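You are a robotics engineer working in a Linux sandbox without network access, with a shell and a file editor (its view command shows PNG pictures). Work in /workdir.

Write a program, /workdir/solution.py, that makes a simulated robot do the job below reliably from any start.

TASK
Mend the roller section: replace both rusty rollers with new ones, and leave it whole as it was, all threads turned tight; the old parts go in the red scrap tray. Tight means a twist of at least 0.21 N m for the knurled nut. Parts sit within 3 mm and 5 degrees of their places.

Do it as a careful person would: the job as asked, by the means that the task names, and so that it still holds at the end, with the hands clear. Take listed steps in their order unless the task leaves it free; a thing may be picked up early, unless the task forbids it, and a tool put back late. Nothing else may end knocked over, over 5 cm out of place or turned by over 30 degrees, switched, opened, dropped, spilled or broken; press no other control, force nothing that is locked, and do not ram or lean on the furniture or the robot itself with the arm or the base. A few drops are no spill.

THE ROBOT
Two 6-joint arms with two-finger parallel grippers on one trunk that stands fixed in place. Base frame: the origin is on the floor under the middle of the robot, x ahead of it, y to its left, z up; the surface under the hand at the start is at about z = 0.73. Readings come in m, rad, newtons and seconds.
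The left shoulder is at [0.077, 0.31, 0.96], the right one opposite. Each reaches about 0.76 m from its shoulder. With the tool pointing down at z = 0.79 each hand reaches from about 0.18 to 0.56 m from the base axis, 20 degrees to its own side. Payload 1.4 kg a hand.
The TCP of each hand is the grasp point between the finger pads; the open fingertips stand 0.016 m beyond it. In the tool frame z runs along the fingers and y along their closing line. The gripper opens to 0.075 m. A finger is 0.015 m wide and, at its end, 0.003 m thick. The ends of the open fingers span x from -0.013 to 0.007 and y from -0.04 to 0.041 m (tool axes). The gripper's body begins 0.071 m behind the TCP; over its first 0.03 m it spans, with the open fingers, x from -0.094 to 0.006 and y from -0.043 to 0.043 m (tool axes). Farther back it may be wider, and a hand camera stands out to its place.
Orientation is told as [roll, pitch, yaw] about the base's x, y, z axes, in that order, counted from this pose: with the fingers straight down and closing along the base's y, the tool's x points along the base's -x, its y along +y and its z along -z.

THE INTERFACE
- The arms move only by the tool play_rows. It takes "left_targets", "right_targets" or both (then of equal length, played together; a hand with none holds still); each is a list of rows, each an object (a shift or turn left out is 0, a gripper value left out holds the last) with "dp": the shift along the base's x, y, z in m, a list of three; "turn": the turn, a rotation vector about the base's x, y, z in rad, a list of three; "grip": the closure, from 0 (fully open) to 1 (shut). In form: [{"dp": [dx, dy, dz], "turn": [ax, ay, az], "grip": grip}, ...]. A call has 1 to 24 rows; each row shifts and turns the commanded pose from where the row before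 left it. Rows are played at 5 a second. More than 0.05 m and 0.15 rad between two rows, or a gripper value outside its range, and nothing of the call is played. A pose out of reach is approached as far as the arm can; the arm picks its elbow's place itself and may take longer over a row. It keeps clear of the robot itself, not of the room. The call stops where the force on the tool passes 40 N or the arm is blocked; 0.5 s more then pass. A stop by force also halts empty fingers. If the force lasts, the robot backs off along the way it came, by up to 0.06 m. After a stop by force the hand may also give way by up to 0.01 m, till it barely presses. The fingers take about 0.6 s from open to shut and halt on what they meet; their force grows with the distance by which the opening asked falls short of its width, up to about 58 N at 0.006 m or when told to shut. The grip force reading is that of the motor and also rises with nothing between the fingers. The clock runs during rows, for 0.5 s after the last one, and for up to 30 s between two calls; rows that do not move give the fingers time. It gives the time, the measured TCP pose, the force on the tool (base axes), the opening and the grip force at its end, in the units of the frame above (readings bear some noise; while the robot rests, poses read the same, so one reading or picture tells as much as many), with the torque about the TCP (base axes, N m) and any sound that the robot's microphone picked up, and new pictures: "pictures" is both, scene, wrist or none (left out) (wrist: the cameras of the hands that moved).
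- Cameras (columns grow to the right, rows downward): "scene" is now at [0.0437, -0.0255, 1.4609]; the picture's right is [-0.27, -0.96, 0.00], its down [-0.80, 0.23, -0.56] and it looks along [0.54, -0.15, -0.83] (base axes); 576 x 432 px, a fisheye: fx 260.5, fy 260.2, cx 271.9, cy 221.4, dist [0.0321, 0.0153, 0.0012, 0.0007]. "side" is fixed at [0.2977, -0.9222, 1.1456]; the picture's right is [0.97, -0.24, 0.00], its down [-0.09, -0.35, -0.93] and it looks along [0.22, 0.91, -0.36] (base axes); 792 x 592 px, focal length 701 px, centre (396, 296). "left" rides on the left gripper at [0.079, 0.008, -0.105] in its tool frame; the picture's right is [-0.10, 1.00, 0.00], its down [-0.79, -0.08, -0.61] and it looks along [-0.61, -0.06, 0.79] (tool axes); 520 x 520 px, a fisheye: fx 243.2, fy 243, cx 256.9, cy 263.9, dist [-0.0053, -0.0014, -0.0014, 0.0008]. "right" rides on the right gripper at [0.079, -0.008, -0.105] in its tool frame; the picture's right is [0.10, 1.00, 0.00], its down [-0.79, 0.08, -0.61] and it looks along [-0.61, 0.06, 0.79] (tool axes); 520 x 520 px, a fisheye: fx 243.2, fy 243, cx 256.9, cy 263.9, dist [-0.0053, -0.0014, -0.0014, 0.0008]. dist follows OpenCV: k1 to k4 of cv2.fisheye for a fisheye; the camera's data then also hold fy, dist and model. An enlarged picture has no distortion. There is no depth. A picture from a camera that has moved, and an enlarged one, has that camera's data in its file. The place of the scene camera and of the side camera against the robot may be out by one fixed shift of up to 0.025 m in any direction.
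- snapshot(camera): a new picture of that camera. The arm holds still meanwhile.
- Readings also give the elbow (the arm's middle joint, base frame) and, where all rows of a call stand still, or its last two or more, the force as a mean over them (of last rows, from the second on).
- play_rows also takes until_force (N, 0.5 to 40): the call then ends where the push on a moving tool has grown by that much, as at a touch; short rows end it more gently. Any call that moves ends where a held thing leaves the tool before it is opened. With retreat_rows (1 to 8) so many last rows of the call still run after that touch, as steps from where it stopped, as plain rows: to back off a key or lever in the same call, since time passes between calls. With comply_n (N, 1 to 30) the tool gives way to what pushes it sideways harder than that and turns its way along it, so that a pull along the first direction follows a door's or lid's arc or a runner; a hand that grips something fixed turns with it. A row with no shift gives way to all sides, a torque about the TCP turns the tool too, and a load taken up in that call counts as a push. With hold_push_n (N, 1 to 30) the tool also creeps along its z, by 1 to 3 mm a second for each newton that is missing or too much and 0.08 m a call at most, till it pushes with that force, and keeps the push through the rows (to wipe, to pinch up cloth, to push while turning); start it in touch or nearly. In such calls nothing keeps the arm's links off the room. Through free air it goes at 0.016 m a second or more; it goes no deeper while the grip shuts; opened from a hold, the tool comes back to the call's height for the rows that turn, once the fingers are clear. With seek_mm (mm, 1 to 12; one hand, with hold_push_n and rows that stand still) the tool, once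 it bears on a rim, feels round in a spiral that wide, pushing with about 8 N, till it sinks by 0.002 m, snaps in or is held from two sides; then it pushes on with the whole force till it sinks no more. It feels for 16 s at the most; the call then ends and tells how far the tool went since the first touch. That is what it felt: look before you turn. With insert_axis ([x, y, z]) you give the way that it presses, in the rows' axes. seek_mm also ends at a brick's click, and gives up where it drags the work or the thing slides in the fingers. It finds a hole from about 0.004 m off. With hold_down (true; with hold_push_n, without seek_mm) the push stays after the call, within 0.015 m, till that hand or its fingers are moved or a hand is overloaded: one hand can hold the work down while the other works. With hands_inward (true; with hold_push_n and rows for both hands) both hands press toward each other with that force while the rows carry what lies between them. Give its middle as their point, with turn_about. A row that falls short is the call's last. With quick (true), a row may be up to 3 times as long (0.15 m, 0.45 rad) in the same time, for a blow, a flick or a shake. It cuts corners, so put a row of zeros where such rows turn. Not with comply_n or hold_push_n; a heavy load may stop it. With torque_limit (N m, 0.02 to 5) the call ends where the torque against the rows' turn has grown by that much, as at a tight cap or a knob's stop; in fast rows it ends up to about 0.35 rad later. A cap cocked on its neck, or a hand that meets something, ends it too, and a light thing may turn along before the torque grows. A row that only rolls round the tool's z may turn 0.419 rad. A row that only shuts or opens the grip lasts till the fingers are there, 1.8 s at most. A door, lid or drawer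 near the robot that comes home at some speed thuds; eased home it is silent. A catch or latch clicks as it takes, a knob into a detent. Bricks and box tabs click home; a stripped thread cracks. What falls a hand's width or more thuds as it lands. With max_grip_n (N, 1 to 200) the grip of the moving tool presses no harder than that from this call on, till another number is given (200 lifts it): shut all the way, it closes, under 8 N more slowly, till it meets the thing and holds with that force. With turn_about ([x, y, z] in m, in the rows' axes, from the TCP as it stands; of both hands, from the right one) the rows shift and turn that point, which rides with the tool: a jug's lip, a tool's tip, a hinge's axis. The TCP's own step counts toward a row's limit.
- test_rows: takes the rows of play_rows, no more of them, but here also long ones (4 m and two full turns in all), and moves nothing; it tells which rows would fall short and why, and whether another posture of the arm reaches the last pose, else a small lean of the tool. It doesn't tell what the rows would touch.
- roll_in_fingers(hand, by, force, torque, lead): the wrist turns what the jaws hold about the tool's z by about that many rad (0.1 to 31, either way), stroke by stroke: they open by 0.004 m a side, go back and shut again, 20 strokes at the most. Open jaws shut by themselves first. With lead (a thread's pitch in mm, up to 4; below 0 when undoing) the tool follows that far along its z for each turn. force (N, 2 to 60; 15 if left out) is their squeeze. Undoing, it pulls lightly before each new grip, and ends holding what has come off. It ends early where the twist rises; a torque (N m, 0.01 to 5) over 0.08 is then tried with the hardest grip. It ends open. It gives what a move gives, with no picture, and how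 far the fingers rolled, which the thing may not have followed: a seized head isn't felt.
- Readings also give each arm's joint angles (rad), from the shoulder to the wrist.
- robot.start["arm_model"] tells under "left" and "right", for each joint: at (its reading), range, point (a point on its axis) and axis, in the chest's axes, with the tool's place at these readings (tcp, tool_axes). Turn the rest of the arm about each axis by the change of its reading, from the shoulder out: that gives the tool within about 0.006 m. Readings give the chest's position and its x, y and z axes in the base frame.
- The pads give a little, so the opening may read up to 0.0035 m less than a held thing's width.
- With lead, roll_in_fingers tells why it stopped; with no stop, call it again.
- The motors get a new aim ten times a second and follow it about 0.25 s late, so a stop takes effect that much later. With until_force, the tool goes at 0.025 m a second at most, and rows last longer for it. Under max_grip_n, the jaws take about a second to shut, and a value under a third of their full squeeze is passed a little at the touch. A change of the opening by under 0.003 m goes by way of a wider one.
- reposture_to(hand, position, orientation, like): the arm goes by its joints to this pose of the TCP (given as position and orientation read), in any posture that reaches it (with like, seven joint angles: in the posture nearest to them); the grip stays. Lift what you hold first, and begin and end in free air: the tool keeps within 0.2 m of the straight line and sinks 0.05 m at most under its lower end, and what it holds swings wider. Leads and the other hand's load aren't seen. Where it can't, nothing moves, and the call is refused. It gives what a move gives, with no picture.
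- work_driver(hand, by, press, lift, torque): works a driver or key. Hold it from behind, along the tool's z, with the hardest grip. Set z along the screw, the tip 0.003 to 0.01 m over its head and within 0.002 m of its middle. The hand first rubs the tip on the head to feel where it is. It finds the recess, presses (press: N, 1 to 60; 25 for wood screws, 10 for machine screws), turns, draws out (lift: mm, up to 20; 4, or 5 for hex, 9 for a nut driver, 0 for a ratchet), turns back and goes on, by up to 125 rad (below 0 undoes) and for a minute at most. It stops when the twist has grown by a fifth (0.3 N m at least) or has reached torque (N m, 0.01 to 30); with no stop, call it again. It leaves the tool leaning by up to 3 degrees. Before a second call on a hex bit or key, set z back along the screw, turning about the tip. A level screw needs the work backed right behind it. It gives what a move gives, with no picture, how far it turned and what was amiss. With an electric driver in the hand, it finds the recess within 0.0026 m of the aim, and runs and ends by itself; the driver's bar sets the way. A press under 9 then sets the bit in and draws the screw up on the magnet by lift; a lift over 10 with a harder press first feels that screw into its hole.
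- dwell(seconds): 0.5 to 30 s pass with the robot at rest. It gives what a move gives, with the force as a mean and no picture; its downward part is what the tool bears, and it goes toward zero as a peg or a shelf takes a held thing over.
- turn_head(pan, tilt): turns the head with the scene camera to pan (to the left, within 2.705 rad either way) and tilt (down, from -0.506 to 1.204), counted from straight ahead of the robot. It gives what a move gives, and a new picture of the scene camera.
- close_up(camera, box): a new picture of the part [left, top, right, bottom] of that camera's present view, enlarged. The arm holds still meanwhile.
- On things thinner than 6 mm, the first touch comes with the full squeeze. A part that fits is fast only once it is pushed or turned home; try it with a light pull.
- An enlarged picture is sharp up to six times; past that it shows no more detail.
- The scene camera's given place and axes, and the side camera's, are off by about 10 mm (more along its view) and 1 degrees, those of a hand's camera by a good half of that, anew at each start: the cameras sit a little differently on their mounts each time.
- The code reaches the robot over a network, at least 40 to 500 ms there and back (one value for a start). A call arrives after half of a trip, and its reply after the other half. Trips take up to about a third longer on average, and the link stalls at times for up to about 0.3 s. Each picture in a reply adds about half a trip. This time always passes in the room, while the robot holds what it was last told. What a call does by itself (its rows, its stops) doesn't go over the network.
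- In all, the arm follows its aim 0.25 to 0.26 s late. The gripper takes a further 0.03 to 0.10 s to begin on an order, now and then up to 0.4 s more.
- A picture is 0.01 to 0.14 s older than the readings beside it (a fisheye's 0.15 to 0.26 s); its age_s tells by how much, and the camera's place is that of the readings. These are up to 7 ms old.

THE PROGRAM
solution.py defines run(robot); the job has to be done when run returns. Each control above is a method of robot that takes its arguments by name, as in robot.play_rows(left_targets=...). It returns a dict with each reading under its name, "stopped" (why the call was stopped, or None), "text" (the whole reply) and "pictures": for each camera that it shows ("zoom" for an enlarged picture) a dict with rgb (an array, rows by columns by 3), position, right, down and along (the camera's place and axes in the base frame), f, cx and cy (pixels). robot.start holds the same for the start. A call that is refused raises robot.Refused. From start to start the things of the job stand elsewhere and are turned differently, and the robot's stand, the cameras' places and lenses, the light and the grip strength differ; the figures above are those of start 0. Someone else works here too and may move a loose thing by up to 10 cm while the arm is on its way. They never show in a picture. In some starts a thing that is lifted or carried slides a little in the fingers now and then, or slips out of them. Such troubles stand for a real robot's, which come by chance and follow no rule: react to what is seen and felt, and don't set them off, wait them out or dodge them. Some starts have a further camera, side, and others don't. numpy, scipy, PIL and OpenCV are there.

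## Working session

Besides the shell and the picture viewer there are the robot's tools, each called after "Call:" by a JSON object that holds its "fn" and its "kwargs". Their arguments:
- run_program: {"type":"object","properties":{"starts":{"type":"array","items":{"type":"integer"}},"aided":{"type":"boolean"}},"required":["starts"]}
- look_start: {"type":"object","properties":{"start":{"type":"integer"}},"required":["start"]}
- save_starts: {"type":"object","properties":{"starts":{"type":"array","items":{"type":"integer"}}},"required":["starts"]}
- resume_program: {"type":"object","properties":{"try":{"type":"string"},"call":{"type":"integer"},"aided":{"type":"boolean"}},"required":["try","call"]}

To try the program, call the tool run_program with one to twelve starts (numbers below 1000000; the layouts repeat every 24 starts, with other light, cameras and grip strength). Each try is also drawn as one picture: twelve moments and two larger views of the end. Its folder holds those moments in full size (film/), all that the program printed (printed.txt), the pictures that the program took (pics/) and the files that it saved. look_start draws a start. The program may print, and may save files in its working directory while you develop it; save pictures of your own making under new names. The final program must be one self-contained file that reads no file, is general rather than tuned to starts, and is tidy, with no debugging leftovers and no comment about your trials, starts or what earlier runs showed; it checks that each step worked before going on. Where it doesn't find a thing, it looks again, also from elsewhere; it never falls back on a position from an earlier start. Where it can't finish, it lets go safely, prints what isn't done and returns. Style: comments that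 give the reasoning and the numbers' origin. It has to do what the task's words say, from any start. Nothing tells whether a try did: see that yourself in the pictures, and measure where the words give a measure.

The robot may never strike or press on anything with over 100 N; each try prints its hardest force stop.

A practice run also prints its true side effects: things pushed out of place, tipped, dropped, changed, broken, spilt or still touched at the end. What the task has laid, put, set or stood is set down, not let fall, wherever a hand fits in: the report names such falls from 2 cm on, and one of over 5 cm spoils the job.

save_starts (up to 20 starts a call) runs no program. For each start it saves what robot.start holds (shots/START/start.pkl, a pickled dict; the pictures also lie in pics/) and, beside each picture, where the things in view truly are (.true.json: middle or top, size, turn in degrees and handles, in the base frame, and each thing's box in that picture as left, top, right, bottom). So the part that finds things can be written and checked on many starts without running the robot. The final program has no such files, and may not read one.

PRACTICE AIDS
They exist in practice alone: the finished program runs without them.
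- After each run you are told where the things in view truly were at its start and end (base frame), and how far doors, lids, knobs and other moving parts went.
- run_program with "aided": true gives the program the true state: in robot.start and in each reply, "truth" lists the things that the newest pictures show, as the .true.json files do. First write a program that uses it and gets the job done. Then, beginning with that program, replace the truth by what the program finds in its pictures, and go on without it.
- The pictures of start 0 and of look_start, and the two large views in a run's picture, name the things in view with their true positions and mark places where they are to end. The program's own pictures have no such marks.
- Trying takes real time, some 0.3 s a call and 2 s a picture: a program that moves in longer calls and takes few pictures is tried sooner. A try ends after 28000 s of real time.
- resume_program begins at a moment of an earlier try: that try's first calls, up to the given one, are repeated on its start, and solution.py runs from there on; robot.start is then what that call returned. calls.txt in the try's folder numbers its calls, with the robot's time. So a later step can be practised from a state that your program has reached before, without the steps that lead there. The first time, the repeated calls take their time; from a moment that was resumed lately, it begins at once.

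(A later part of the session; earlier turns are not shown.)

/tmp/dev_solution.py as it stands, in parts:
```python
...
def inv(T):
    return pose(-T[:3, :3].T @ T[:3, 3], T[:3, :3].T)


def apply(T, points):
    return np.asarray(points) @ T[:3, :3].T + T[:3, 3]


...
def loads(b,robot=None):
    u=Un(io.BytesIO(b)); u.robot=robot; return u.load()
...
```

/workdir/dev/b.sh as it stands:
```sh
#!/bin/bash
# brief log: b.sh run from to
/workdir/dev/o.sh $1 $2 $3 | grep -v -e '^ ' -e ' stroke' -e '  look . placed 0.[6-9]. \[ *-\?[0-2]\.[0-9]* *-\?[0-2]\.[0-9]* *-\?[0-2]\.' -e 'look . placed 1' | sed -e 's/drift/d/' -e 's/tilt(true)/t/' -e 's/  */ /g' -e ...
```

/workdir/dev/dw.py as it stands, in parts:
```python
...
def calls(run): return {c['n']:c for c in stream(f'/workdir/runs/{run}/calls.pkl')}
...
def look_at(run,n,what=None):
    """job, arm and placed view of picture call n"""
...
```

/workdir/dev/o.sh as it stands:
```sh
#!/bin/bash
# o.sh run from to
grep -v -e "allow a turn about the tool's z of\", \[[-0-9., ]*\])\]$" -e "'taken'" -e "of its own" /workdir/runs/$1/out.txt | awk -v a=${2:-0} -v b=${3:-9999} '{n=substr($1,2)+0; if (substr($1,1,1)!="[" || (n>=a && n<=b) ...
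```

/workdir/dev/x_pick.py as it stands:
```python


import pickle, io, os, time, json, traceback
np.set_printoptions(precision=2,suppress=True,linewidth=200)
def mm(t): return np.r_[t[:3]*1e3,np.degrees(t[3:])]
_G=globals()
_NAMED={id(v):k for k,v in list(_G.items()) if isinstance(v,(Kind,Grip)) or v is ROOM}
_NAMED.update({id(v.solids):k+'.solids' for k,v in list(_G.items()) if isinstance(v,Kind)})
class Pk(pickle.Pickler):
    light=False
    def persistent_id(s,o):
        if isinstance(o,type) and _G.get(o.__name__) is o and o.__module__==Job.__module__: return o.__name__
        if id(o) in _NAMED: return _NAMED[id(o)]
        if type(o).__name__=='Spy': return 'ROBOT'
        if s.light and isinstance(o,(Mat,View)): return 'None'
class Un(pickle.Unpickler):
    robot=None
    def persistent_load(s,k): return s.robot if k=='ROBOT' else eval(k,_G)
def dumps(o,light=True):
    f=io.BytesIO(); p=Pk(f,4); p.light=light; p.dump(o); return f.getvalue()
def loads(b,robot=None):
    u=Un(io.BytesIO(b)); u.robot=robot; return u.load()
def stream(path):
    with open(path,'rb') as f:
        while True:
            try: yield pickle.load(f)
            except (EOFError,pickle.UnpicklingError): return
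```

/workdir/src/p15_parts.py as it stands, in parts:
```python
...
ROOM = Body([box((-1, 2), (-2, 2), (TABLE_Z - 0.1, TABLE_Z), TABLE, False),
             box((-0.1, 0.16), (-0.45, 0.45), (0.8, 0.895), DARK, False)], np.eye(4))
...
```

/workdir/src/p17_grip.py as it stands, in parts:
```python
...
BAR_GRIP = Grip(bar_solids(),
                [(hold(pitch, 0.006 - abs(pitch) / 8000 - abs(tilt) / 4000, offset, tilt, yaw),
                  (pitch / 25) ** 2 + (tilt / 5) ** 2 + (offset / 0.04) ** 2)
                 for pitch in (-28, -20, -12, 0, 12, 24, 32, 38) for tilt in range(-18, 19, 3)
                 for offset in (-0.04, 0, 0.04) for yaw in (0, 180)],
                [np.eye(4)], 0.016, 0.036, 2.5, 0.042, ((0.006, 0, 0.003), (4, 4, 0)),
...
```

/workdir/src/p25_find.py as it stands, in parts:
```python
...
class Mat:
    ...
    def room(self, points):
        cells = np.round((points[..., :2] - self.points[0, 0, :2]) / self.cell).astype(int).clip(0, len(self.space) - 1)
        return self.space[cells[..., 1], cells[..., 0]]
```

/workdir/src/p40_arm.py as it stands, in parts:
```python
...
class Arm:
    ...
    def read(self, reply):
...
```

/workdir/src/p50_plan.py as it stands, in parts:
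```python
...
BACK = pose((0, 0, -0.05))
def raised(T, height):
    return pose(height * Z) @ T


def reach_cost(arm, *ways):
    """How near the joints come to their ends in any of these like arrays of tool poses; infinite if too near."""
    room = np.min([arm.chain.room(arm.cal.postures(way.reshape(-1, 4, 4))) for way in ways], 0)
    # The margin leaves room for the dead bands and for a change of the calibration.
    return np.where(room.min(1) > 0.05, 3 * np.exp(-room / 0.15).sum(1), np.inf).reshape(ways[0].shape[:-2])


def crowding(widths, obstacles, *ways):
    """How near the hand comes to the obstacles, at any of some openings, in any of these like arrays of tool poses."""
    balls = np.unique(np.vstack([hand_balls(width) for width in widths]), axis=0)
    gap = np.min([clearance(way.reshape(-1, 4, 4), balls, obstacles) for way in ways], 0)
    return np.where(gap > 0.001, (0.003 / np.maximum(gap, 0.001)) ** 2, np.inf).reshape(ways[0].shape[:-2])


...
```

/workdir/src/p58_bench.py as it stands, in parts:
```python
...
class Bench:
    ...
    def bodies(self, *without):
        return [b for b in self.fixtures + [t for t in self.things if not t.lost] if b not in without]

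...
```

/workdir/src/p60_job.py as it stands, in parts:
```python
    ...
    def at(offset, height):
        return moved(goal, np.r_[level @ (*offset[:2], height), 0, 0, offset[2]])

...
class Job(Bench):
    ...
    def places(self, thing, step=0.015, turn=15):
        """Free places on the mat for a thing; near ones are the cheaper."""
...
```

View /tmp/o.png

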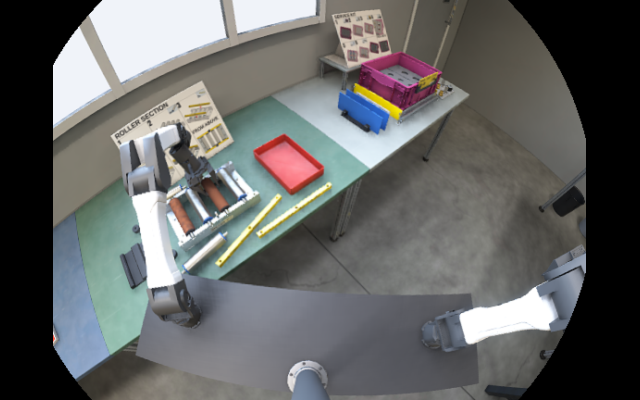

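```bash
cd /workdir; cat > /tmp/a.py <<'EOF'
exec(open('/workdir/dev/dw.py').read())
run='021_start10'; C=calls(run); job,arm,v=look_at(run,198)
for n in range(199,261):
    c=C[n]; r=c['r']
    if c['name']!='play_rows': continue
    arm.read(r); T=inv(job.frame.T)@arm.tool
    if T[2,3]<0.07: print(n,(T[:3,3]*1e3).round(1),'stud in tool',(apply(inv(T),(0.093,0,0.08))*1e3).round(1),r['left_contact_force'],r['left_torque'])
EOF
python3 /tmp/a.py
```

```text
199 [ 19.7 -31.2  51.2] stud in tool [-64.4  24.4 -49.3] [-3.1, 0.4, 1.9] [0.04, -0.04, 0.02]
200 [ 23.6 -33.3  57.9] stud in tool [-62.2  28.  -42. ] [-1.1, -1.5, 6.0] [0.46, -0.1, 0.05]
201 [ 23.  -33.1  57.7] stud in tool [-62.8  27.7 -42.3] [0.5, -0.1, 6.7] [0.62, -0.15, 0.06]
210 [ 24.5 -33.   59.2] stud in tool [-61.7  27.8 -40.5] [-1.5, 1.6, 6.0] [0.45, -0.2, 0.06]
211 [ 22.5 -32.7  57.7] stud in tool [-63.2  27.2 -42.5] [0.9, 0.0, 6.9] [0.59, -0.13, 0.05]
212 [ 23.4 -33.1  58.2] stud in tool [-62.5  27.7 -41.8] [2.2, 0.2, 6.7] [0.63, -0.12, 0.01]
219 [ 22.6 -33.1  58.2] stud in tool [-63.2  27.6 -42. ] [-1.1, 2.4, 7.1] [0.49, -0.15, 0.05]
220 [ 23.  -34.6  59. ] stud in tool [-62.9  29.1 -41.7] [0.1, -1.7, 7.3] [0.73, -0.13, 0.02]
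221 [ 22.6 -34.2  58.6] stud in tool [-63.2  28.6 -42.1] [1.3, -0.9, 8.5] [0.78, -0.21, 0.1]
228 [ 24.3 -33.9  59.2] stud in tool [-61.7  29.1 -40.6] [-1.6, 1.0, 6.9] [0.55, -0.22, 0.08]
229 [ 23.6 -34.8  58.7] stud in tool [-62.2  29.7 -41.6] [-1.4, -1.7, 5.6] [0.46, -0.07, 0.01]
230 [ 22.9 -34.2  57.9] stud in tool [-62.7  28.9 -42.4] [1.0, -0.7, 7.8] [0.7, -0.12, 0.01]
239 [ 22.9 -32.1  58. ] stud in tool [-62.9  26.9 -41.8] [0.1, 2.4, 6.7] [0.38, -0.17, 0.1]
240 [ 23.4 -33.2  58.8] stud in tool [-62.5  28.  -41.2] [2.4, -0.1, 7.3] [0.66, -0.09, 0.01]
241 [ 24.1 -34.6  59. ] stud in tool [-62.   29.  -41.2] [2.3, 0.1, 8.8] [0.79, -0.2, 0.05]
249 [ 22.3 -33.1  58.3] stud in tool [-63.4  28.1 -41.9] [-1.8, 2.8, 6.8] [0.4, -0.17, 0.03]
250 [ 23.2 -34.6  59.2] stud in tool [-62.5  29.6 -41.3] [-0.3, -2.1, 6.6] [0.58, -0.15, 0.04]
251 [ 21.7 -34.2  58.5] stud in tool [-63.9  28.8 -42.5] [1.3, -0.5, 8.8] [0.84, -0.25, 0.04]
258 [ 23.8 -32.7  58.8] stud in tool [-62.1  27.6 -41.1] [0.4, 2.5, 6.7] [0.47, -0.17, 0.11]
259 [ 22.4 -33.8  58.5] stud in tool [-63.2  28.4 -42.2] [-0.3, -0.5, 7.3] [0.68, -0.18, 0.06]
260 [ 21.8 -33.9  58.6] stud in tool [-63.7  28.5 -42.4] [1.0, -2.2, 8.5] [0.8, -0.22, 0.06]
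```

```bash
cd /workdir; cat > /tmp/a.py <<'EOF'
exec(open('/workdir/dev/dw.py').read())
def drawmap(job,extra=(),size=520):
    F=job.frame.T; im=np.zeros((size,int(size*1.9),3),np.uint8); sc=size/0.75
    def px(p): p=np.asarray(p); return np.stack([im.shape[1]/2-(p[...,1]-0.05)*sc,size-(p[...,0]-0.1)*sc],-1)
    g=np.mgrid[0:im.shape[0],0:im.shape[1]]; P=np.stack([0.1+(size-g[0])/sc,0.05+(im.shape[1]/2-g[1])/sc],-1)
    r=job.mat.room(P); im[...,1]=np.clip(r*4000,0,110)+30*(r>0)
    for b,col in [(b,(255,255,255)) for b in job.bodies(ROOM)]+[(b,(0,255,255)) for b in job.reserved.values()]+[(b,(0,0,255)) for b in extra]:
        c=[(x,y,0) for x,y in ((b.low[0],b.low[1]),(b.high[0],b.low[1]),(b.high[0],b.high[1]),(b.low[0],b.high[1]))]
        cv2.polylines(im,[px(apply(b.T,c)).astype(np.int32)],True,col,1)
    return im
run='021_start0'; job,arm,v=look_at(run,170,'grasp'); job.mat=loads(open(f'/workdir/runs/{run}/mat.pkl','rb').read())
t=arm.held; poses,costs=job.places(t); print(len(poses),[ (apply(inv(job.frame.T),b.T[:3,3])*1e3).round(0) for b in job.reserved.values()])
tools=poses@inv(arm.grasp); print('reach ok',np.isfinite(reach_cost(arm,tools,raised(tools,0.042),tools@BACK)).sum(),'crowd ok',np.isfinite(crowding(BAR_GRIP.widths,job.bodies(t),tools)).sum())
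print(np.round(inv(arm.grasp),3))
cv2.imwrite('/tmp/o.png',drawmap(job,[t.at(T) for T in poses[:3]]))
EOF
python3 /tmp/a.py; sed -n '2,10p' /tmp/a.py >> dev/dw.py; dev/b.sh 021_start0 0 162 | grep -e CHANGE -e 'roller' -e cradle -e 'lower' | head -12
```

```text
300 [array([-172.,   90.,    9.]), array([-198., -291.,    9.])]
reach ok 145 crowd ok 0
[[-0.98 -0.    0.21 -0.01]
 [-0.01  1.   -0.01 -0.  ]
 [-0.21 -0.01 -0.98  0.01]
 [ 0.    0.    0.    1.  ]]
8 cradle [26.1 291.1 0.3 -35. -0. ] 
8 new roller [26.2 453.7 20. 0.5 -0.6] err [0.2 0.7 0. ] yaw 0.5 t 0.0
8 new roller [7.7 264.6 28. -34.4 0.8] err [0.7 0.6 0. ] yaw 0.6 t 0.0
25 STEP 3 search new roller cpu 17
25 STEP 4 search new roller cpu 17
70 lower True [-144.7 -172.7 12.9 17.2 0.1] F [0.3, 0.1, 4.3]
152 CHANGE new roller [26.2 453.7 20. 0.5 -0.6] -> [15.8 475.6 20. 11.6 -0.4] err [-10.2 22.6 0. ] yaw 11.6 t 0.0
152 lower None [-105.5 221. 31.5 21.6 -0. ] F [-0.3, -0.8, 1.1]
154 CHANGE new roller [15.8 475.6 20. 11.6 -0.4] -> [38.5 507.3 20. 11.7 2. ] err [12.5 54.3 0. ] yaw 11.7 t 0.0
154 lower None [-105.3 222.4 31.2 21.7 0.1] F [-0.2, 1.1, 1.6]
159 lower True [-105.6 222.3 13.8 21.8 0.3] F [0.5, -0.1, 6.5]
```

View /tmp/o.png

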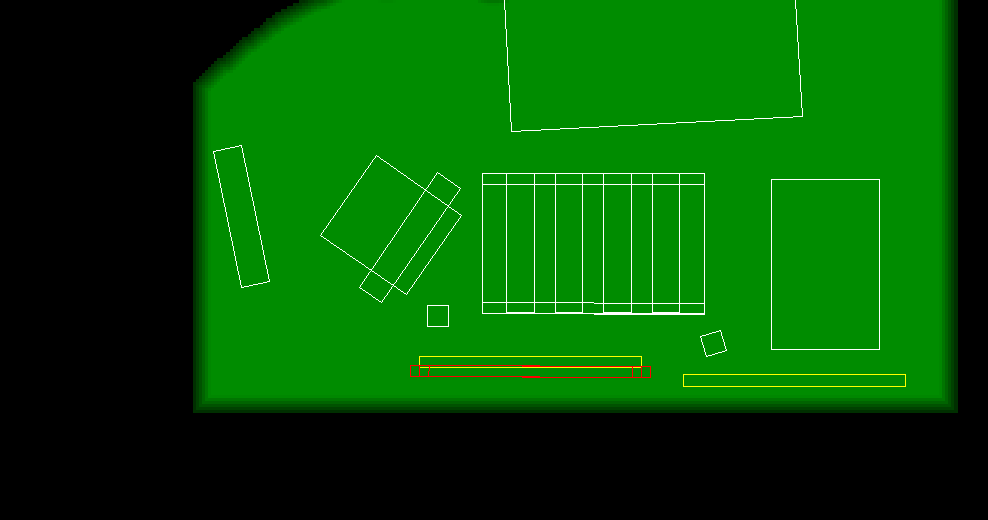

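```bash
cd /workdir && wc -l src/* && cat src/p10_geom.py src/p20_fit.py
```

```text
   235 src/p10_geom.py
    94 src/p15_parts.py
    51 src/p17_grip.py
   184 src/p20_fit.py
   201 src/p25_find.py
    57 src/p30_kin.py
   300 src/p40_arm.py
   174 src/p50_plan.py
    98 src/p55_nut.py
   244 src/p58_bench.py
   340 src/p60_job.py
  1978 total
import functools

import cv2
import numpy as np
from scipy.spatial import ConvexHull
from scipy.spatial.transform import Rotation

X, Y, Z = np.eye(3)
DOWN = np.diag([-1.0, 1.0, -1.0])


def rot(vector):
    return Rotation.from_rotvec(vector).as_matrix()


def rotvec(matrix):
    return Rotation.from_matrix(matrix).as_rotvec()


def pose(position=(0, 0, 0), axes=None):
    """A rigid placement as a 4 x 4 matrix."""
    T = np.eye(4)
    T[:3, 3] = position
    if axes is not None:
        T[:3, :3] = axes
    return T


def turned(vector):
    return pose(axes=rot(vector))


def inv(T):
    return pose(-T[:3, :3].T @ T[:3, 3], T[:3, :3].T)


def apply(T, points):
    return np.asarray(points) @ T[:3, :3].T + T[:3, 3]


def unit(v):
    return v / np.maximum(np.linalg.norm(v, axis=-1, keepdims=True), 1e-12)


def moved(T, twist, about=None):
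    """T shifted by twist[:3] and turned by twist[3:] about a point (its own origin if none is given)."""
    about = T[:3, 3] if about is None else np.asarray(about)
    R = rot(twist[3:])
    return pose(about + twist[:3] + R @ (T[:3, 3] - about), R @ T[:3, :3])


def between(A, B):
    """The twist that takes A to B."""
    return np.r_[B[:3, 3] - A[:3, 3], rotvec(B[:3, :3] @ A[:3, :3].T)]


def wrap(angle, period=2 * np.pi):
    return (angle + period / 2) % period - period / 2


def heading(v):
    return np.arctan2(v[1], v[0])


def tool_axes(yaw, lean=0.0):
    """The tool pointing down, leant so that its tip is ahead of the wrist, then turned about the vertical."""
    return rot(Z * yaw) @ rot(-Y * lean) @ DOWN


class View:
    """A picture with its lens. T places the camera in the base frame."""

    def __init__(self, picture):
        self.rgb = np.asarray(picture["rgb"], np.float32)
        axes = np.column_stack([picture[k] for k in ("right", "down", "along")])
        self.T = pose(picture["position"], Rotation.from_matrix(axes).as_matrix())
        self.f = np.array([picture["f"], picture.get("fy", picture["f"])], float)
        self.c = np.array([picture["cx"], picture["cy"]], float)
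        self.dist = np.asarray(picture["dist"], float) if picture.get("model") == "fisheye" else None

    def bend(self, angle):
        a2 = angle * angle
        k = self.dist
        return angle * (1 + a2 * (k[0] + a2 * (k[1] + a2 * (k[2] + a2 * k[3]))))

    def project(self, points):
        p = (np.asarray(points) - self.T[:3, 3]) @ self.T[:3, :3]
        if self.dist is None:
            return p[..., :2] / np.maximum(p[..., 2:], 1e-6) * self.f + self.c
        r = np.maximum(np.hypot(p[..., 0], p[..., 1]), 1e-9)
        return p[..., :2] * (self.bend(np.arctan2(r, p[..., 2])) / r)[..., None] * self.f + self.c

    def rays(self, pixels):
        m = (np.asarray(pixels, float) - self.c) / self.f
        if self.dist is None:
            return unit(np.concatenate([m, np.ones_like(m[..., :1])], -1)) @ self.T[:3, :3].T
        r = np.maximum(np.linalg.norm(m, axis=-1, keepdims=True), 1e-9)
        angle = r.copy()
        for _ in range(6):
            angle *= r / self.bend(angle)
        return np.concatenate([m / r * np.sin(angle), np.cos(angle)], -1) @ self.T[:3, :3].T

    def on_level(self, pixels, z):
        d = self.rays(pixels)
        return self.T[:3, 3] + d * ((z - self.T[2, 3]) / d[..., 2:])

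    def shows(self, pixels, margin=3):
        h, w = self.rgb.shape[:2]
        u, v = pixels[..., 0], pixels[..., 1]
        inside = (u > margin) & (u < w - 1 - margin) & (v > margin) & (v < h - 1 - margin)
        if self.dist is not None:
            # The picture's round border lies about half its width from the centre.
            inside &= np.linalg.norm(pixels - self.c, axis=-1) < 0.505 * w - margin
        return inside

    def sample(self, pixels, image=None):
        """Colours at an n x m x 2 array of places."""
        return cv2.remap(self.rgb if image is None else image, pixels.astype(np.float32), None, cv2.INTER_LINEAR,
                         borderMode=cv2.BORDER_REPLICATE)


class Block:
    """A convex solid, given by its corners."""

    def __init__(self, corners, stuff, traced=True):
        self.corners = np.asarray(corners, float)
        self.stuff, self.traced = stuff, traced
        planes = ConvexHull(self.corners).equations
        self.planes = planes[np.unique(planes.round(5), axis=0, return_index=True)[1]]
        on = np.abs(self.corners @ self.planes[:, :3].T + self.planes[:, 3]) < 1e-6
        self.edges = [(i, j, on[i] & on[j]) for i in range(len(on)) for j in range(i) if (on[i] & on[j]).sum() > 1]

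    def hit(self, eye, rays):
        height = self.planes[:, :3] @ eye + self.planes[:, 3]
        slope = rays @ self.planes[:, :3].T
        t = -height / np.where(np.abs(slope) < 1e-12, 1e-12, slope)
        enter = np.where(slope < 0, t, -np.inf).max(1)
        leave = np.where(slope < 0, np.inf, t).min(1)
        return np.where((enter < leave) & (enter > 0), enter, np.inf)

    def distance(self, points):
        """Never more than the true distance, and below zero inside."""
        return (points @ self.planes[:, :3].T + self.planes[:, 3]).max(1)

    def outline(self, eye, pitch):
        """Pieces of the edges that face the eye, as (points, tangents), one point for each `pitch` radians."""
        facing = self.planes[:, :3] @ eye + self.planes[:, 3] > 0
        return [stretch(self.corners[i], self.corners[j], eye, pitch) for i, j, faces in self.edges
                if (faces & facing).any()]


class Drum:
    """A round solid from a to b."""

    def __init__(self, a, b, radius, stuff, traced=True):
        self.a, self.b, self.radius = np.asarray(a, float), np.asarray(b, float), radius
        self.stuff, self.traced = stuff, traced
        self.length = np.linalg.norm(self.b - self.a)
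        self.axis = (self.b - self.a) / self.length
        self.corners = np.array([end + side * radius * np.sqrt(1 - self.axis ** 2)
                                 for end in (self.a, self.b) for side in (-1, 1)])

    def distance(self, points):
        along = (points - self.a) @ self.axis
        across = np.linalg.norm(points - self.a - along[:, None] * self.axis, axis=1) - self.radius
        beyond = np.abs(along - self.length / 2) - self.length / 2
        return np.where((across > 0) & (beyond > 0), np.hypot(across, beyond), np.maximum(across, beyond))

    def hit(self, eye, rays):
        e = eye - self.a
        e_along, r_along = e @ self.axis, rays @ self.axis
        e_across, r_across = e - e_along * self.axis, rays - r_along[:, None] * self.axis
        a = np.maximum((r_across ** 2).sum(1), 1e-12)
        b = r_across @ e_across
        square = b * b - a * (e_across @ e_across - self.radius ** 2)
        root = np.sqrt(np.maximum(square, 0))
        r_along = np.where(np.abs(r_along) < 1e-12, 1e-12, r_along)
        t0, t1 = -e_along / r_along, (self.length - e_along) / r_along
        enter = np.maximum((-b - root) / a, np.minimum(t0, t1))
        leave = np.minimum((-b + root) / a, np.maximum(t0, t1))
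        return np.where((square > 0) & (enter < leave) & (enter > 0), enter, np.inf)

    def outline(self, eye, pitch):
        e = eye - self.a
        across = e - (e @ self.axis) * self.axis
        e1 = unit(across + 1e-9)
        e2 = np.cross(self.axis, e1)
        pieces = []
        for end in (self.a, self.b):
            count = int(np.clip(2 * np.pi * self.radius / np.linalg.norm(eye - end) / pitch, 12, 160))
            angle = (np.arange(count)[:, None] + 0.5) * 2 * np.pi / count
            pieces.append((end + self.radius * (np.cos(angle) * e1 + np.sin(angle) * e2),
                           np.cos(angle) * e2 - np.sin(angle) * e1))
        cos = self.radius / max(np.linalg.norm(across), 1e-9)
        if cos < 1 and self.length > 0.001:
            for side in (-1, 1):
                out = self.radius * (cos * e1 + side * np.sqrt(1 - cos * cos) * e2)
                pieces.append(stretch(self.a + out, self.b + out, eye, pitch))
        return pieces


def stretch(a, b, eye, pitch):
    angle = np.arccos(np.clip(unit(a - eye) @ unit(b - eye), -1, 1))
    count = max(1, int(angle / pitch))
    share = (np.arange(count)[:, None] + 0.5) / count
    return a + share * (b - a), np.tile(unit(b - a), (count, 1))


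def box(xs, ys, zs, stuff, traced=True):
    return Block([(x, y, z) for x in xs for y in ys for z in zs], stuff, traced)


class Body:
    """Solids that move as one; T places them in the base frame."""

    def __init__(self, solids, T):
        self.solids, self.T = solids, T
        corners = np.vstack([solid.corners for solid in solids])
        self.low, self.high = corners.min(0), corners.max(0)

    def at(self, T):
        return Body(self.solids, T)


def clearance(poses, balls, bodies, horizon=0.03):
    """For each pose, the least gap between the balls (x, y, z, radius) that it carries and the bodies."""
    points = (np.einsum("nij,bj->nbi", poses[:, :3, :3], balls[:, :3]) + poses[:, None, :3, 3]).reshape(-1, 3)
    radii = np.tile(balls[:, 3], len(poses))
    gaps = np.full(len(points), horizon)
    for body in bodies:
        local = apply(inv(body.T), points)
        near = np.flatnonzero(np.maximum(body.low - local, local - body.high).max(1) < radii + horizon)
        for solid in body.solids if len(near) else ():
            gaps[near] = np.minimum(gaps[near], solid.distance(local[near]) - radii[near])
    return gaps.reshape(len(poses), len(balls)).min(1)


# Typical colours of what the cameras see. Only their hue tells one edge from another, since light and exposure
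# vary; "dark" things are told by brightness, and bare steel mirrors anything, so it only has to differ.
TABLE, YELLOW, RUST, BLUE, STEEL, DARK, RED, HOLE, HAND, MIRROR, SHEEN = range(11)
COLOURS = np.array([(105, 150, 135), (230, 215, 80), (150, 85, 60), (40, 80, 170), (150, 152, 152), (40, 42, 48),
                    (200, 45, 45), (60, 50, 20), (35, 35, 33), (115, 140, 130), (130, 145, 175)], float)


def edge_colour(a, b):
    """The direction in colour space of a step from stuff a to stuff b; zero where any step will do."""
    step = COLOURS[b] - COLOURS[a]
    dark = {a, b} & {DARK, HOLE, HAND}
    if dark and not {a, b} & {BLUE, RUST}:
        return unit(step)
    if {a, b} <= {TABLE, STEEL, MIRROR, SHEEN}:
        return np.zeros(3)
    return unit(step - step.mean())


EDGE_COLOURS = np.array([[edge_colour(a, b) for b in range(len(COLOURS))] for a in range(len(COLOURS))])


def cast(eye, rays, bodies):
    """For each ray: the distance to the first solid, its stuff, and the index of its body (-1 for the table)."""
    depth = np.full(len(rays), np.inf)
    stuff = np.full(len(rays), TABLE)
    owner = np.full(len(rays), -1)
    for index, body in enumerate(bodies):
        local_eye, local_rays = apply(inv(body.T), eye), rays @ body.T[:3, :3]
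        ends = (np.array([body.low - 1e-4, body.high + 1e-4])[:, None] - local_eye) / (local_rays + 1e-12)
        near = np.flatnonzero(ends.min(0).max(1) < ends.max(0).min(1))
        for solid in body.solids if len(near) else ():
            t = solid.hit(local_eye, local_rays[near])
            first = t < depth[near]
            depth[near[first]], stuff[near[first]], owner[near[first]] = t[first], solid.stuff, index
    # A glossy black top mirrors the room only when it is seen at a low angle.
    stuff[(stuff == SHEEN) & (rays[:, 2] < -0.42)] = DARK
    return depth, stuff, owner


class Outline:
    """Points on those edges of the `traced` bodies that a view should show, and how they move in the picture
    when the bodies move by a twist about the point `about`."""

    def __init__(self, view, traced, others, about, spacing=3.5):
        eye = view.T[:3, 3]
        points, tangents = [], []
        for body in traced:
            local_eye = apply(inv(body.T), eye)
            for solid in body.solids:
                if solid.traced:
                    for p, t in solid.outline(local_eye, spacing / view.f[0]):
                        points.append(apply(body.T, p))
                        tangents.append(t @ body.T[:3, :3].T)
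        points, tangents = np.vstack(points), np.vstack(tangents)
        keep = view.shows(view.project(points), 5) & ((points - eye) @ view.T[:3, 2] > 0.01)
        points, tangents = points[keep], tangents[keep]
        pixels = view.project(points)
        along = unit(view.project(points + 1e-5 * tangents) - pixels)
        normals = np.column_stack([-along[:, 1], along[:, 0]])
        n = len(points)
        rays = np.vstack([unit(points - eye), view.rays(pixels - 1.5 * normals), view.rays(pixels + 1.5 * normals)])
        depth, stuff, owner = cast(eye, rays, list(traced) + list(others))
        reach = np.linalg.norm(points - eye, axis=1)
        before, after = stuff[n:2 * n], stuff[2 * n:]
        keep = depth[:n] > reach - 0.0006
        for side in (slice(n, 2 * n), slice(2 * n, None)):
            keep &= (owner[side] < len(traced)) | (depth[side] > reach - 0.002)
        # Within one stuff only a step in depth on bright steel gives an edge that can be counted on.
        gap = np.abs(np.minimum(depth[n:2 * n], 9) - np.minimum(depth[2 * n:], 9))
        keep &= (before != after) | ((before == STEEL) & (gap > 0.008))
        keep &= ~(np.isin(before, (DARK, HAND)) & np.isin(after, (DARK, HAND)))
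        self.points, self.pixels, self.normals = points[keep], pixels[keep], normals[keep]
        self.stuffs = np.column_stack([before, after])[keep]
        self.colours = EDGE_COLOURS[before[keep], after[keep]]
        self.free = ~self.colours.any(1)
        steps = [np.broadcast_to(a, self.points.shape) for a in (X, Y, Z)]
        steps += [np.cross(a, self.points - about) for a in (X, Y, Z)]
        self.flow = np.stack([(view.project(self.points + 1e-5 * s) - self.pixels) / 1e-5 for s in steps], -1)
        self.slopes = np.einsum("ni,nik->nk", self.normals, self.flow)
        # Edges of a known colour are the surer ones. And since the sides of a long thing fit even if it has slid
        # along itself, the few edges that run across it count up to as much as all the rest.
        across = (self.slopes[:, :3] @ traced[0].T[:3, 0]) ** 2
        across = np.minimum(across * len(across) / (across.sum() + 1e-9), 8)
        self.counts = np.where(self.free, 0.4, 1) * (1 + across)

    def __len__(self):
        return len(self.points)

    def strength(self, gradient):
        """How much a colour gradient (n x m x 3) looks like the edge expected at each point."""
        size = np.linalg.norm(gradient, axis=-1)
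        agree = np.einsum("nmc,nc->nm", gradient, self.colours)
        return np.where(self.free[:, None], 0.5 * size, np.maximum(agree, 0)), size


def search(view, outline, root, rng):
    """The best of many twists drawn from a prior (`root` is a square root of its covariance). The picture is
    blurred at first and sharpened as the draws close in on the best ones."""
    pick = np.linspace(0, len(outline) - 1, min(len(outline), 260)).astype(int)
    pixels, normals, flow = outline.pixels[pick], outline.normals[pick], outline.flow[pick] @ root
    colours, free = outline.colours[pick], outline.free[pick]
    spread = np.sqrt((flow ** 2).sum((1, 2)).mean())
    draws = rng.normal(size=(1500, root.shape[1]))
    draws[0] = 0
    blur = np.clip(spread / 4, 1.0, 6.0)
    width = 1.0
    for _ in range(5):
        image = cv2.GaussianBlur(view.rgb, (0, 0), blur)
        places = pixels[:, None] + np.einsum("nik,hk->nhi", flow, draws)
        offset = (blur + 0.5) * normals[:, None]
        step = view.sample(places + offset, image) - view.sample(places - offset, image)
        value = np.where(free[:, None], 0.3 * np.linalg.norm(step, axis=-1), np.einsum("nhc,nc->nh", step, colours))
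        score = np.average(np.tanh(value / 35), 0, outline.counts[pick]) - 0.004 * (draws ** 2).sum(1)
        best = draws[np.argsort(-score)[:20]]
        width *= 0.5
        draws = np.vstack([best, best[rng.integers(0, 20, 500)] + width * rng.normal(size=(500, root.shape[1]))])
        blur = max(1.0, 0.65 * blur)
    return root @ best[0]


def match(view, outline, reach):
    """Offsets along the normals to the nearest good edges, their weights (zero where there is none), and how much
    brighter their near sides are than their far sides."""
    offsets = np.arange(-reach - 1.5, reach + 1.6, 0.5)
    along = np.column_stack([outline.normals[:, 1], -outline.normals[:, 0]])
    line = outline.pixels[:, None] + offsets[None, :, None] * outline.normals[:, None]
    profile = sum(view.sample(line + side * along[:, None]) for side in (-1, 0, 1)) / 3
    strength, size = outline.strength((profile[:, 4:] - profile[:, :-4]) / 2)
    offsets = offsets[2:-2]
    peak = (size[:, 1:-1] >= size[:, :-2]) & (size[:, 1:-1] > size[:, 2:])
    merit = peak * np.tanh(strength[:, 1:-1] / 12) * np.exp(-0.5 * (offsets[1:-1] / (0.7 * reach)) ** 2)
    k = merit.argmax(1) + 1
    rows = np.arange(len(k))
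    low, mid, high = size[rows, k - 1], size[rows, k], size[rows, k + 1]
    found = offsets[k] + 0.25 * (low - high) / np.minimum(low - 2 * mid + high, -1e-6)
    weight = np.tanh(strength[rows, k] / 12) * (merit.max(1) > 0.12)
    sides = np.array([profile[rows, k + 2 + np.clip(side, -k - 2, len(offsets) + 1 - k)] for side in (-5, 5)])
    light = np.log(sides @ (0.3, 0.6, 0.1) + 10) + 0.5 * np.clip((np.median(sides, -1) - 215) / 30, 0, 1)
    return np.where(weight > 0, found, 0), weight, light[0] - light[1]


def fit(view, traced, others, about, root, twist=None):
    """Moves the `traced` bodies as one until their edges lie on those of the picture, from a first twist or else
    from a search. Returns the motion, the share of the expected edges that were found there, and the information
    that the picture gave on the twist. The bodies themselves are left as they were."""

    def outline_at(twist):
        motion = moved(np.eye(4), twist, about)
        return Outline(view, [b.at(motion @ b.T) for b in traced], others, about + twist[:3])

    lost = np.eye(4), 0.0, np.zeros((6, 6))
    if twist is None:
        outline = outline_at(np.zeros(6))
        if len(outline) < 12:
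            return lost
        twist = search(view, outline, root, np.random.default_rng(0))
    state = np.r_[np.linalg.lstsq(root, twist, rcond=None)[0], 0]
    for reach in (5, 3, 2.5, 2):
        outline = outline_at(twist)
        if len(outline) < 12:
            return lost
        found, weight, glare = match(view, outline, reach)
        # Bright areas bleed into dark ones, by 0.1 to 0.4 pixels for each unit of glare. Left out, that would make
        # a bright thing seem nearer than it is, so it is fitted as well.
        found -= (0.25 + 0.15 * state[-1]) * glare
        slopes, A = (np.column_stack([part, 0.15 * glare]) for part in (outline.slopes, outline.slopes @ root))
        step = np.zeros(len(state))
        for scale in (reach / 2, reach / 3, reach / 4, reach / 5):
            # Neighbouring points err alike, so each counts as if it were good to 1.5 pixels only.
            w = weight / (1 + ((found - A @ step) / scale) ** 2) ** 2 / 1.5 ** 2
            step = np.linalg.solve((A.T * w) @ A + np.eye(len(state)), (A.T * w) @ found - state)
        state = state + step
        twist = root @ state[:-1]
    share = np.average((weight > 0.25) & (np.abs(found - A @ step) < 1.0), weights=outline.counts)
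    both = (slopes.T * w) @ slopes
    return moved(np.eye(4), twist, about), share, both[:6, :6] - np.outer(both[6, :6], both[6, :6]) / (both[6, 6] + 1)


def spread(shift, turn, T=np.eye(4)):
    """The root of a prior with these standard deviations along and about the axes of T (m, degrees)."""
    sizes = np.r_[np.broadcast_to(shift, 3), np.radians(np.broadcast_to(turn, 3))]
    return np.kron(np.eye(2), T[:3, :3]) * sizes
```

```bash
cd /workdir && cat src/p15_parts.py src/p17_grip.py
```

```text
# Sizes in m, measured in enlarged pictures of the hand cameras. The section's own axes are u along the rollers
# and away from the robot, v along the bars and z up from the table. A bar or roller lies along its own x.
TABLE_Z = 0.73
RAIL_U = 0.093
RAIL_TOP = 0.05
SLOT_V = (-0.105, -0.035, 0.035, 0.105)
AXLE_Z = 0.044
PIN_V = 0.145
PIN_TOP = 0.06
STUD_TOP = 0.08
BAR_HEIGHT = 0.018
KNOB_Z = 0.014
ROLLER_SEATS = [pose((0, v, AXLE_Z)) for v in SLOT_V]
BAR_SEATS = [pose((u, 0, RAIL_TOP + BAR_HEIGHT / 2), rot(Z * np.pi / 2)) for u in (-RAIL_U, RAIL_U)]
NUT_SEATS = [pose((u, 0, RAIL_TOP + BAR_HEIGHT + KNOB_Z)) for u in (-RAIL_U, RAIL_U)]


def frame_solids():
    """The rails' tops shine, while their upright faces mirror the table and show no edge against it."""
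    solids = [box((-0.085, 0.085), (side * 0.1215, side * 0.16), (0, 0.004), STEEL) for side in (-1, 1)]
    cuts = [-0.16] + [v + side * 0.007 for v in SLOT_V for side in (-1, 1)] + [0.16]
    for u in (-RAIL_U, RAIL_U):
        us = u - 0.008, u + 0.008
        solids.append(box(us, (-0.16, 0.16), (0, RAIL_TOP - 0.0003), MIRROR, False))
        solids += [box(us, vs, (RAIL_TOP - 0.0003, RAIL_TOP), STEEL) for vs in zip(cuts[::2], cuts[1::2])]
        solids.append(Drum((u, 0, RAIL_TOP), (u, 0, STUD_TOP), 0.004, MIRROR, False))
        solids += [Drum((u, v, RAIL_TOP), (u, v, PIN_TOP), 0.003, MIRROR, False) for v in (-PIN_V, PIN_V)]
    return solids


def bar_solids():
    top = BAR_HEIGHT / 2
    return [box((-0.16, 0.16), (-0.008, 0.008), (-top, top), YELLOW)] + [
        Drum((x, 0, top - 0.001), (x, 0, top + 0.0001), radius, HOLE)
        for x, radius in ((-PIN_V, 0.0033), (0, 0.005), (PIN_V, 0.0033))]


def nut_solids():
    """The nut's origin is the middle of its knob; a brass collar lies under that."""
    return [Drum(-0.007 * Z, 0.007 * Z, 0.015, DARK), Drum(0.007 * Z, 0.0071 * Z, 0.015, SHEEN, False),
            Drum(-KNOB_Z * Z, -0.007 * Z, 0.0075, MIRROR, False)]


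def roller_solids(rusty):
    return [Drum(-0.078 * X, 0.078 * X, 0.02, RUST if rusty else STEEL),
            Drum(-0.0825 * X, 0.0825 * X, 0.0195, DARK if rusty else BLUE), Drum(-0.1 * X, 0.1 * X, 0.005, STEEL)]


def tray_solids():
    walls = [box((side * 0.119, side * 0.123), (-0.078, 0.078), (0, 0.045), RED) for side in (-1, 1)]
    walls += [box((-0.123, 0.123), (side * 0.074, side * 0.078), (0, 0.045), RED) for side in (-1, 1)]
    return walls + [box((-0.123, 0.123), (-0.078, 0.078), (0, 0.003), RED, False)]


def cradle_solids():
    return [box((-0.07, 0.07), (-0.075, 0.075), (0, 0.018), DARK)]


def leaflet_solids():
    """An A3 sheet on a stand that leans back by 27 degrees; its origin is the middle of its front edge."""
    return [Block([(x, y, z) for x, z in ((0, 0), (0.135, 0.265), (0.19, 0)) for y in (-0.21, 0.21)], MIRROR, False)]


# A finger is a wedge with these cross sections in the tool frame: z, its two bounds in x, and its thickness.
FINGER = np.array([(0.016, -0.008, 0.0047, 0.0031), (-0.0135, -0.0293, 0.0063, 0.0071),
                   (-0.05, -0.0525, 0.0073, 0.0211)])
FULL_OPENING = 0.075
ROOM = Body([box((-1, 2), (-2, 2), (TABLE_Z - 0.1, TABLE_Z), TABLE, False),
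             box((-0.1, 0.16), (-0.45, 0.45), (0.8, 0.895), DARK, False)], np.eye(4))


def hand_solids(width):
    solids = [box((-0.096, 0.008), (-0.045 - width / 4, 0.045 + width / 4), (-0.2, -0.064), HAND, False)]
    for side in (-1, 1):
        solids.append(box((-0.06, 0.008), (side * width / 2, side * (width / 2 + 0.025)), (-0.064, -0.0502), HAND, False))
        for pair in zip(FINGER, FINGER[1:]):
            solids.append(Block([(x, side * (width / 2 + y), z) for z, x0, x1, thick in pair
                                 for x in (x0, x1) for y in (0.0004, thick)], HAND))
    return solids


def hand_balls(width):
    """Balls that fill the fingers, the gripper's body, the wrist and the camera on its stalk."""
    balls = []
    for z in (0.0145, 0.009, 0.002, -0.006, -0.015, -0.026, -0.038, -0.05):
        x0, x1, thick = (np.interp(-z, -FINGER[:, 0], FINGER[:, k]) for k in (1, 2, 3))
        r = thick / 2
        balls += [(x, side * (width / 2 + r), z, r) for side in (-1, 1) for x in np.linspace(x0 + r, x1 - r, 3)]
    balls += [(x, y, -0.086, 0.017) for x in np.linspace(-0.079, -0.009, 3) for y in np.linspace(-0.036, 0.036, 3)]
    balls += [(-0.044, 0, z, 0.045) for z in (-0.12, -0.17, -0.23)]
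    balls += [(0.083, 0, -0.111, 0.021), (0.055, 0, -0.118, 0.012), (0.025, 0, -0.122, 0.012)]
    return np.array(balls)


def hold(pitch, reach, offset=0.0, tilt=0.0, yaw=0.0):
    """The tool in a thing's axes. The fingertips pass the thing's x axis by `reach` at `offset` from its middle,
    and the tool leans along that axis by `pitch` and across it by `tilt` (degrees)."""
    pitch, tilt, yaw = np.radians([pitch, tilt, yaw])
    # The pad's middle lies 3 mm beside the tool's axis.
    return pose(offset * X, rot(X * tilt) @ tool_axes(yaw, pitch)) @ pose((0.003, 0, reach - FINGER[0, 0]))


class Grip:
    """How a sort of thing is held: its `holds` with a cost for each, the turns that leave it `alike`, its `size`
    between the fingers and their `opening` around it, its weight (N), the `lift` that takes it clear of its
    seat, how far it may `slide` in the hand (m, degrees; tool axes), and balls that fill it. On the way into its
    seat it has to pass `ledges`: each has a height over the seat, meets the thing at some distance from its
    middle, and leaves it some play (m along, m across, rad about the vertical)."""

    def __init__(self, solids, holds, alike, size, opening, weight, lift, slide, balls, ledges):
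        poses, costs = (np.array(column) for column in zip(*holds))
        clear = clearance(poses, hand_balls(opening), [Body(solids, np.eye(4))]) > 0.004
        self.holds, self.costs, self.alike = poses[clear], costs[clear], np.array(alike)
        self.size, self.opening, self.weight, self.lift, self.slide = size, opening, weight, lift, slide
        self.widths, self.balls, self.ledges = (size, opening), np.array(balls), ledges
        self.span = np.max(self.balls[:, 0] + self.balls[:, 3])

    def fits(self, width):
        """Whether shut fingers at this width hold such a thing; the pads give, so it reads up to 3.5 mm too thin."""
        return -0.0045 < width - self.size < 0.004


# An upright hold in the middle is the surest; a leaning one, or one off the middle, only adds reach.
NUT_GRIP = Grip(nut_solids(), [(hold(lean, 0.007), (lean / 30) ** 2) for lean in (0, 10, 20, 28, 35, 42, 47)],
                [turned(Z * a) for a in np.radians(np.arange(0, 360, 15))],
                0.03, 0.052, 0.4, 0.016, ((0.003, 0, 0.002), (0, 3, 0)), [(0, 0, 0, 0.016)],
                [(0.0045, 0, (0.0011, 0.0011, 1))])
BAR_GRIP = Grip(bar_solids(),
                [(hold(pitch, 0.006 - abs(pitch) / 8000 - abs(tilt) / 4000, offset, tilt, yaw),
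                  (pitch / 25) ** 2 + (tilt / 5) ** 2 + (offset / 0.04) ** 2)
                 for pitch in (-28, -20, -12, 0, 12, 24, 32, 38) for tilt in range(-18, 19, 3)
                 for offset in (-0.04, 0, 0.04) for yaw in (0, 180)],
                [np.eye(4)], 0.016, 0.036, 2.5, 0.042, ((0.006, 0, 0.003), (4, 4, 0)),
                [(x, 0, 0, 0.01) for x in np.linspace(-0.15, 0.15, 21)],
                [(STUD_TOP - RAIL_TOP, 0, (0.0018, 0.0018, 1)), (PIN_TOP - RAIL_TOP, PIN_V, (0.0015, 0.0015, 0.01))])
ROLLER_GRIP = Grip(roller_solids(False),
                   [(hold(pitch, reach, offset), (pitch / 35) ** 2 + (offset / 0.04) ** 2 + (0.011 - reach) / 0.008)
                    for pitch in (-25, -12, 0, 15, 30, 40, 48) for reach in (0.0065, 0.011)
                    for offset in np.linspace(-0.066, 0.066, 7)],
                   [turned(X * a) @ turned(Z * b) for a in np.radians([0, -12, 12, -24, 24, -36, 36]) for b in (0, np.pi)],
                   0.04, 0.052, 2.5, 0.045, ((0.008, 0, 0.004), (0, 5, 0)),
                   [(x, 0, 0, 0.02) for x in np.linspace(-0.066, 0.066, 9)] + [(x, 0, 0, 0.006) for x in (-0.094, 0.094)],
                   [(0.025, 0.084, (0.0023, 0.01, 1)), (0.011, RAIL_U, (0.0023, 0.003, 0.03))])
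```

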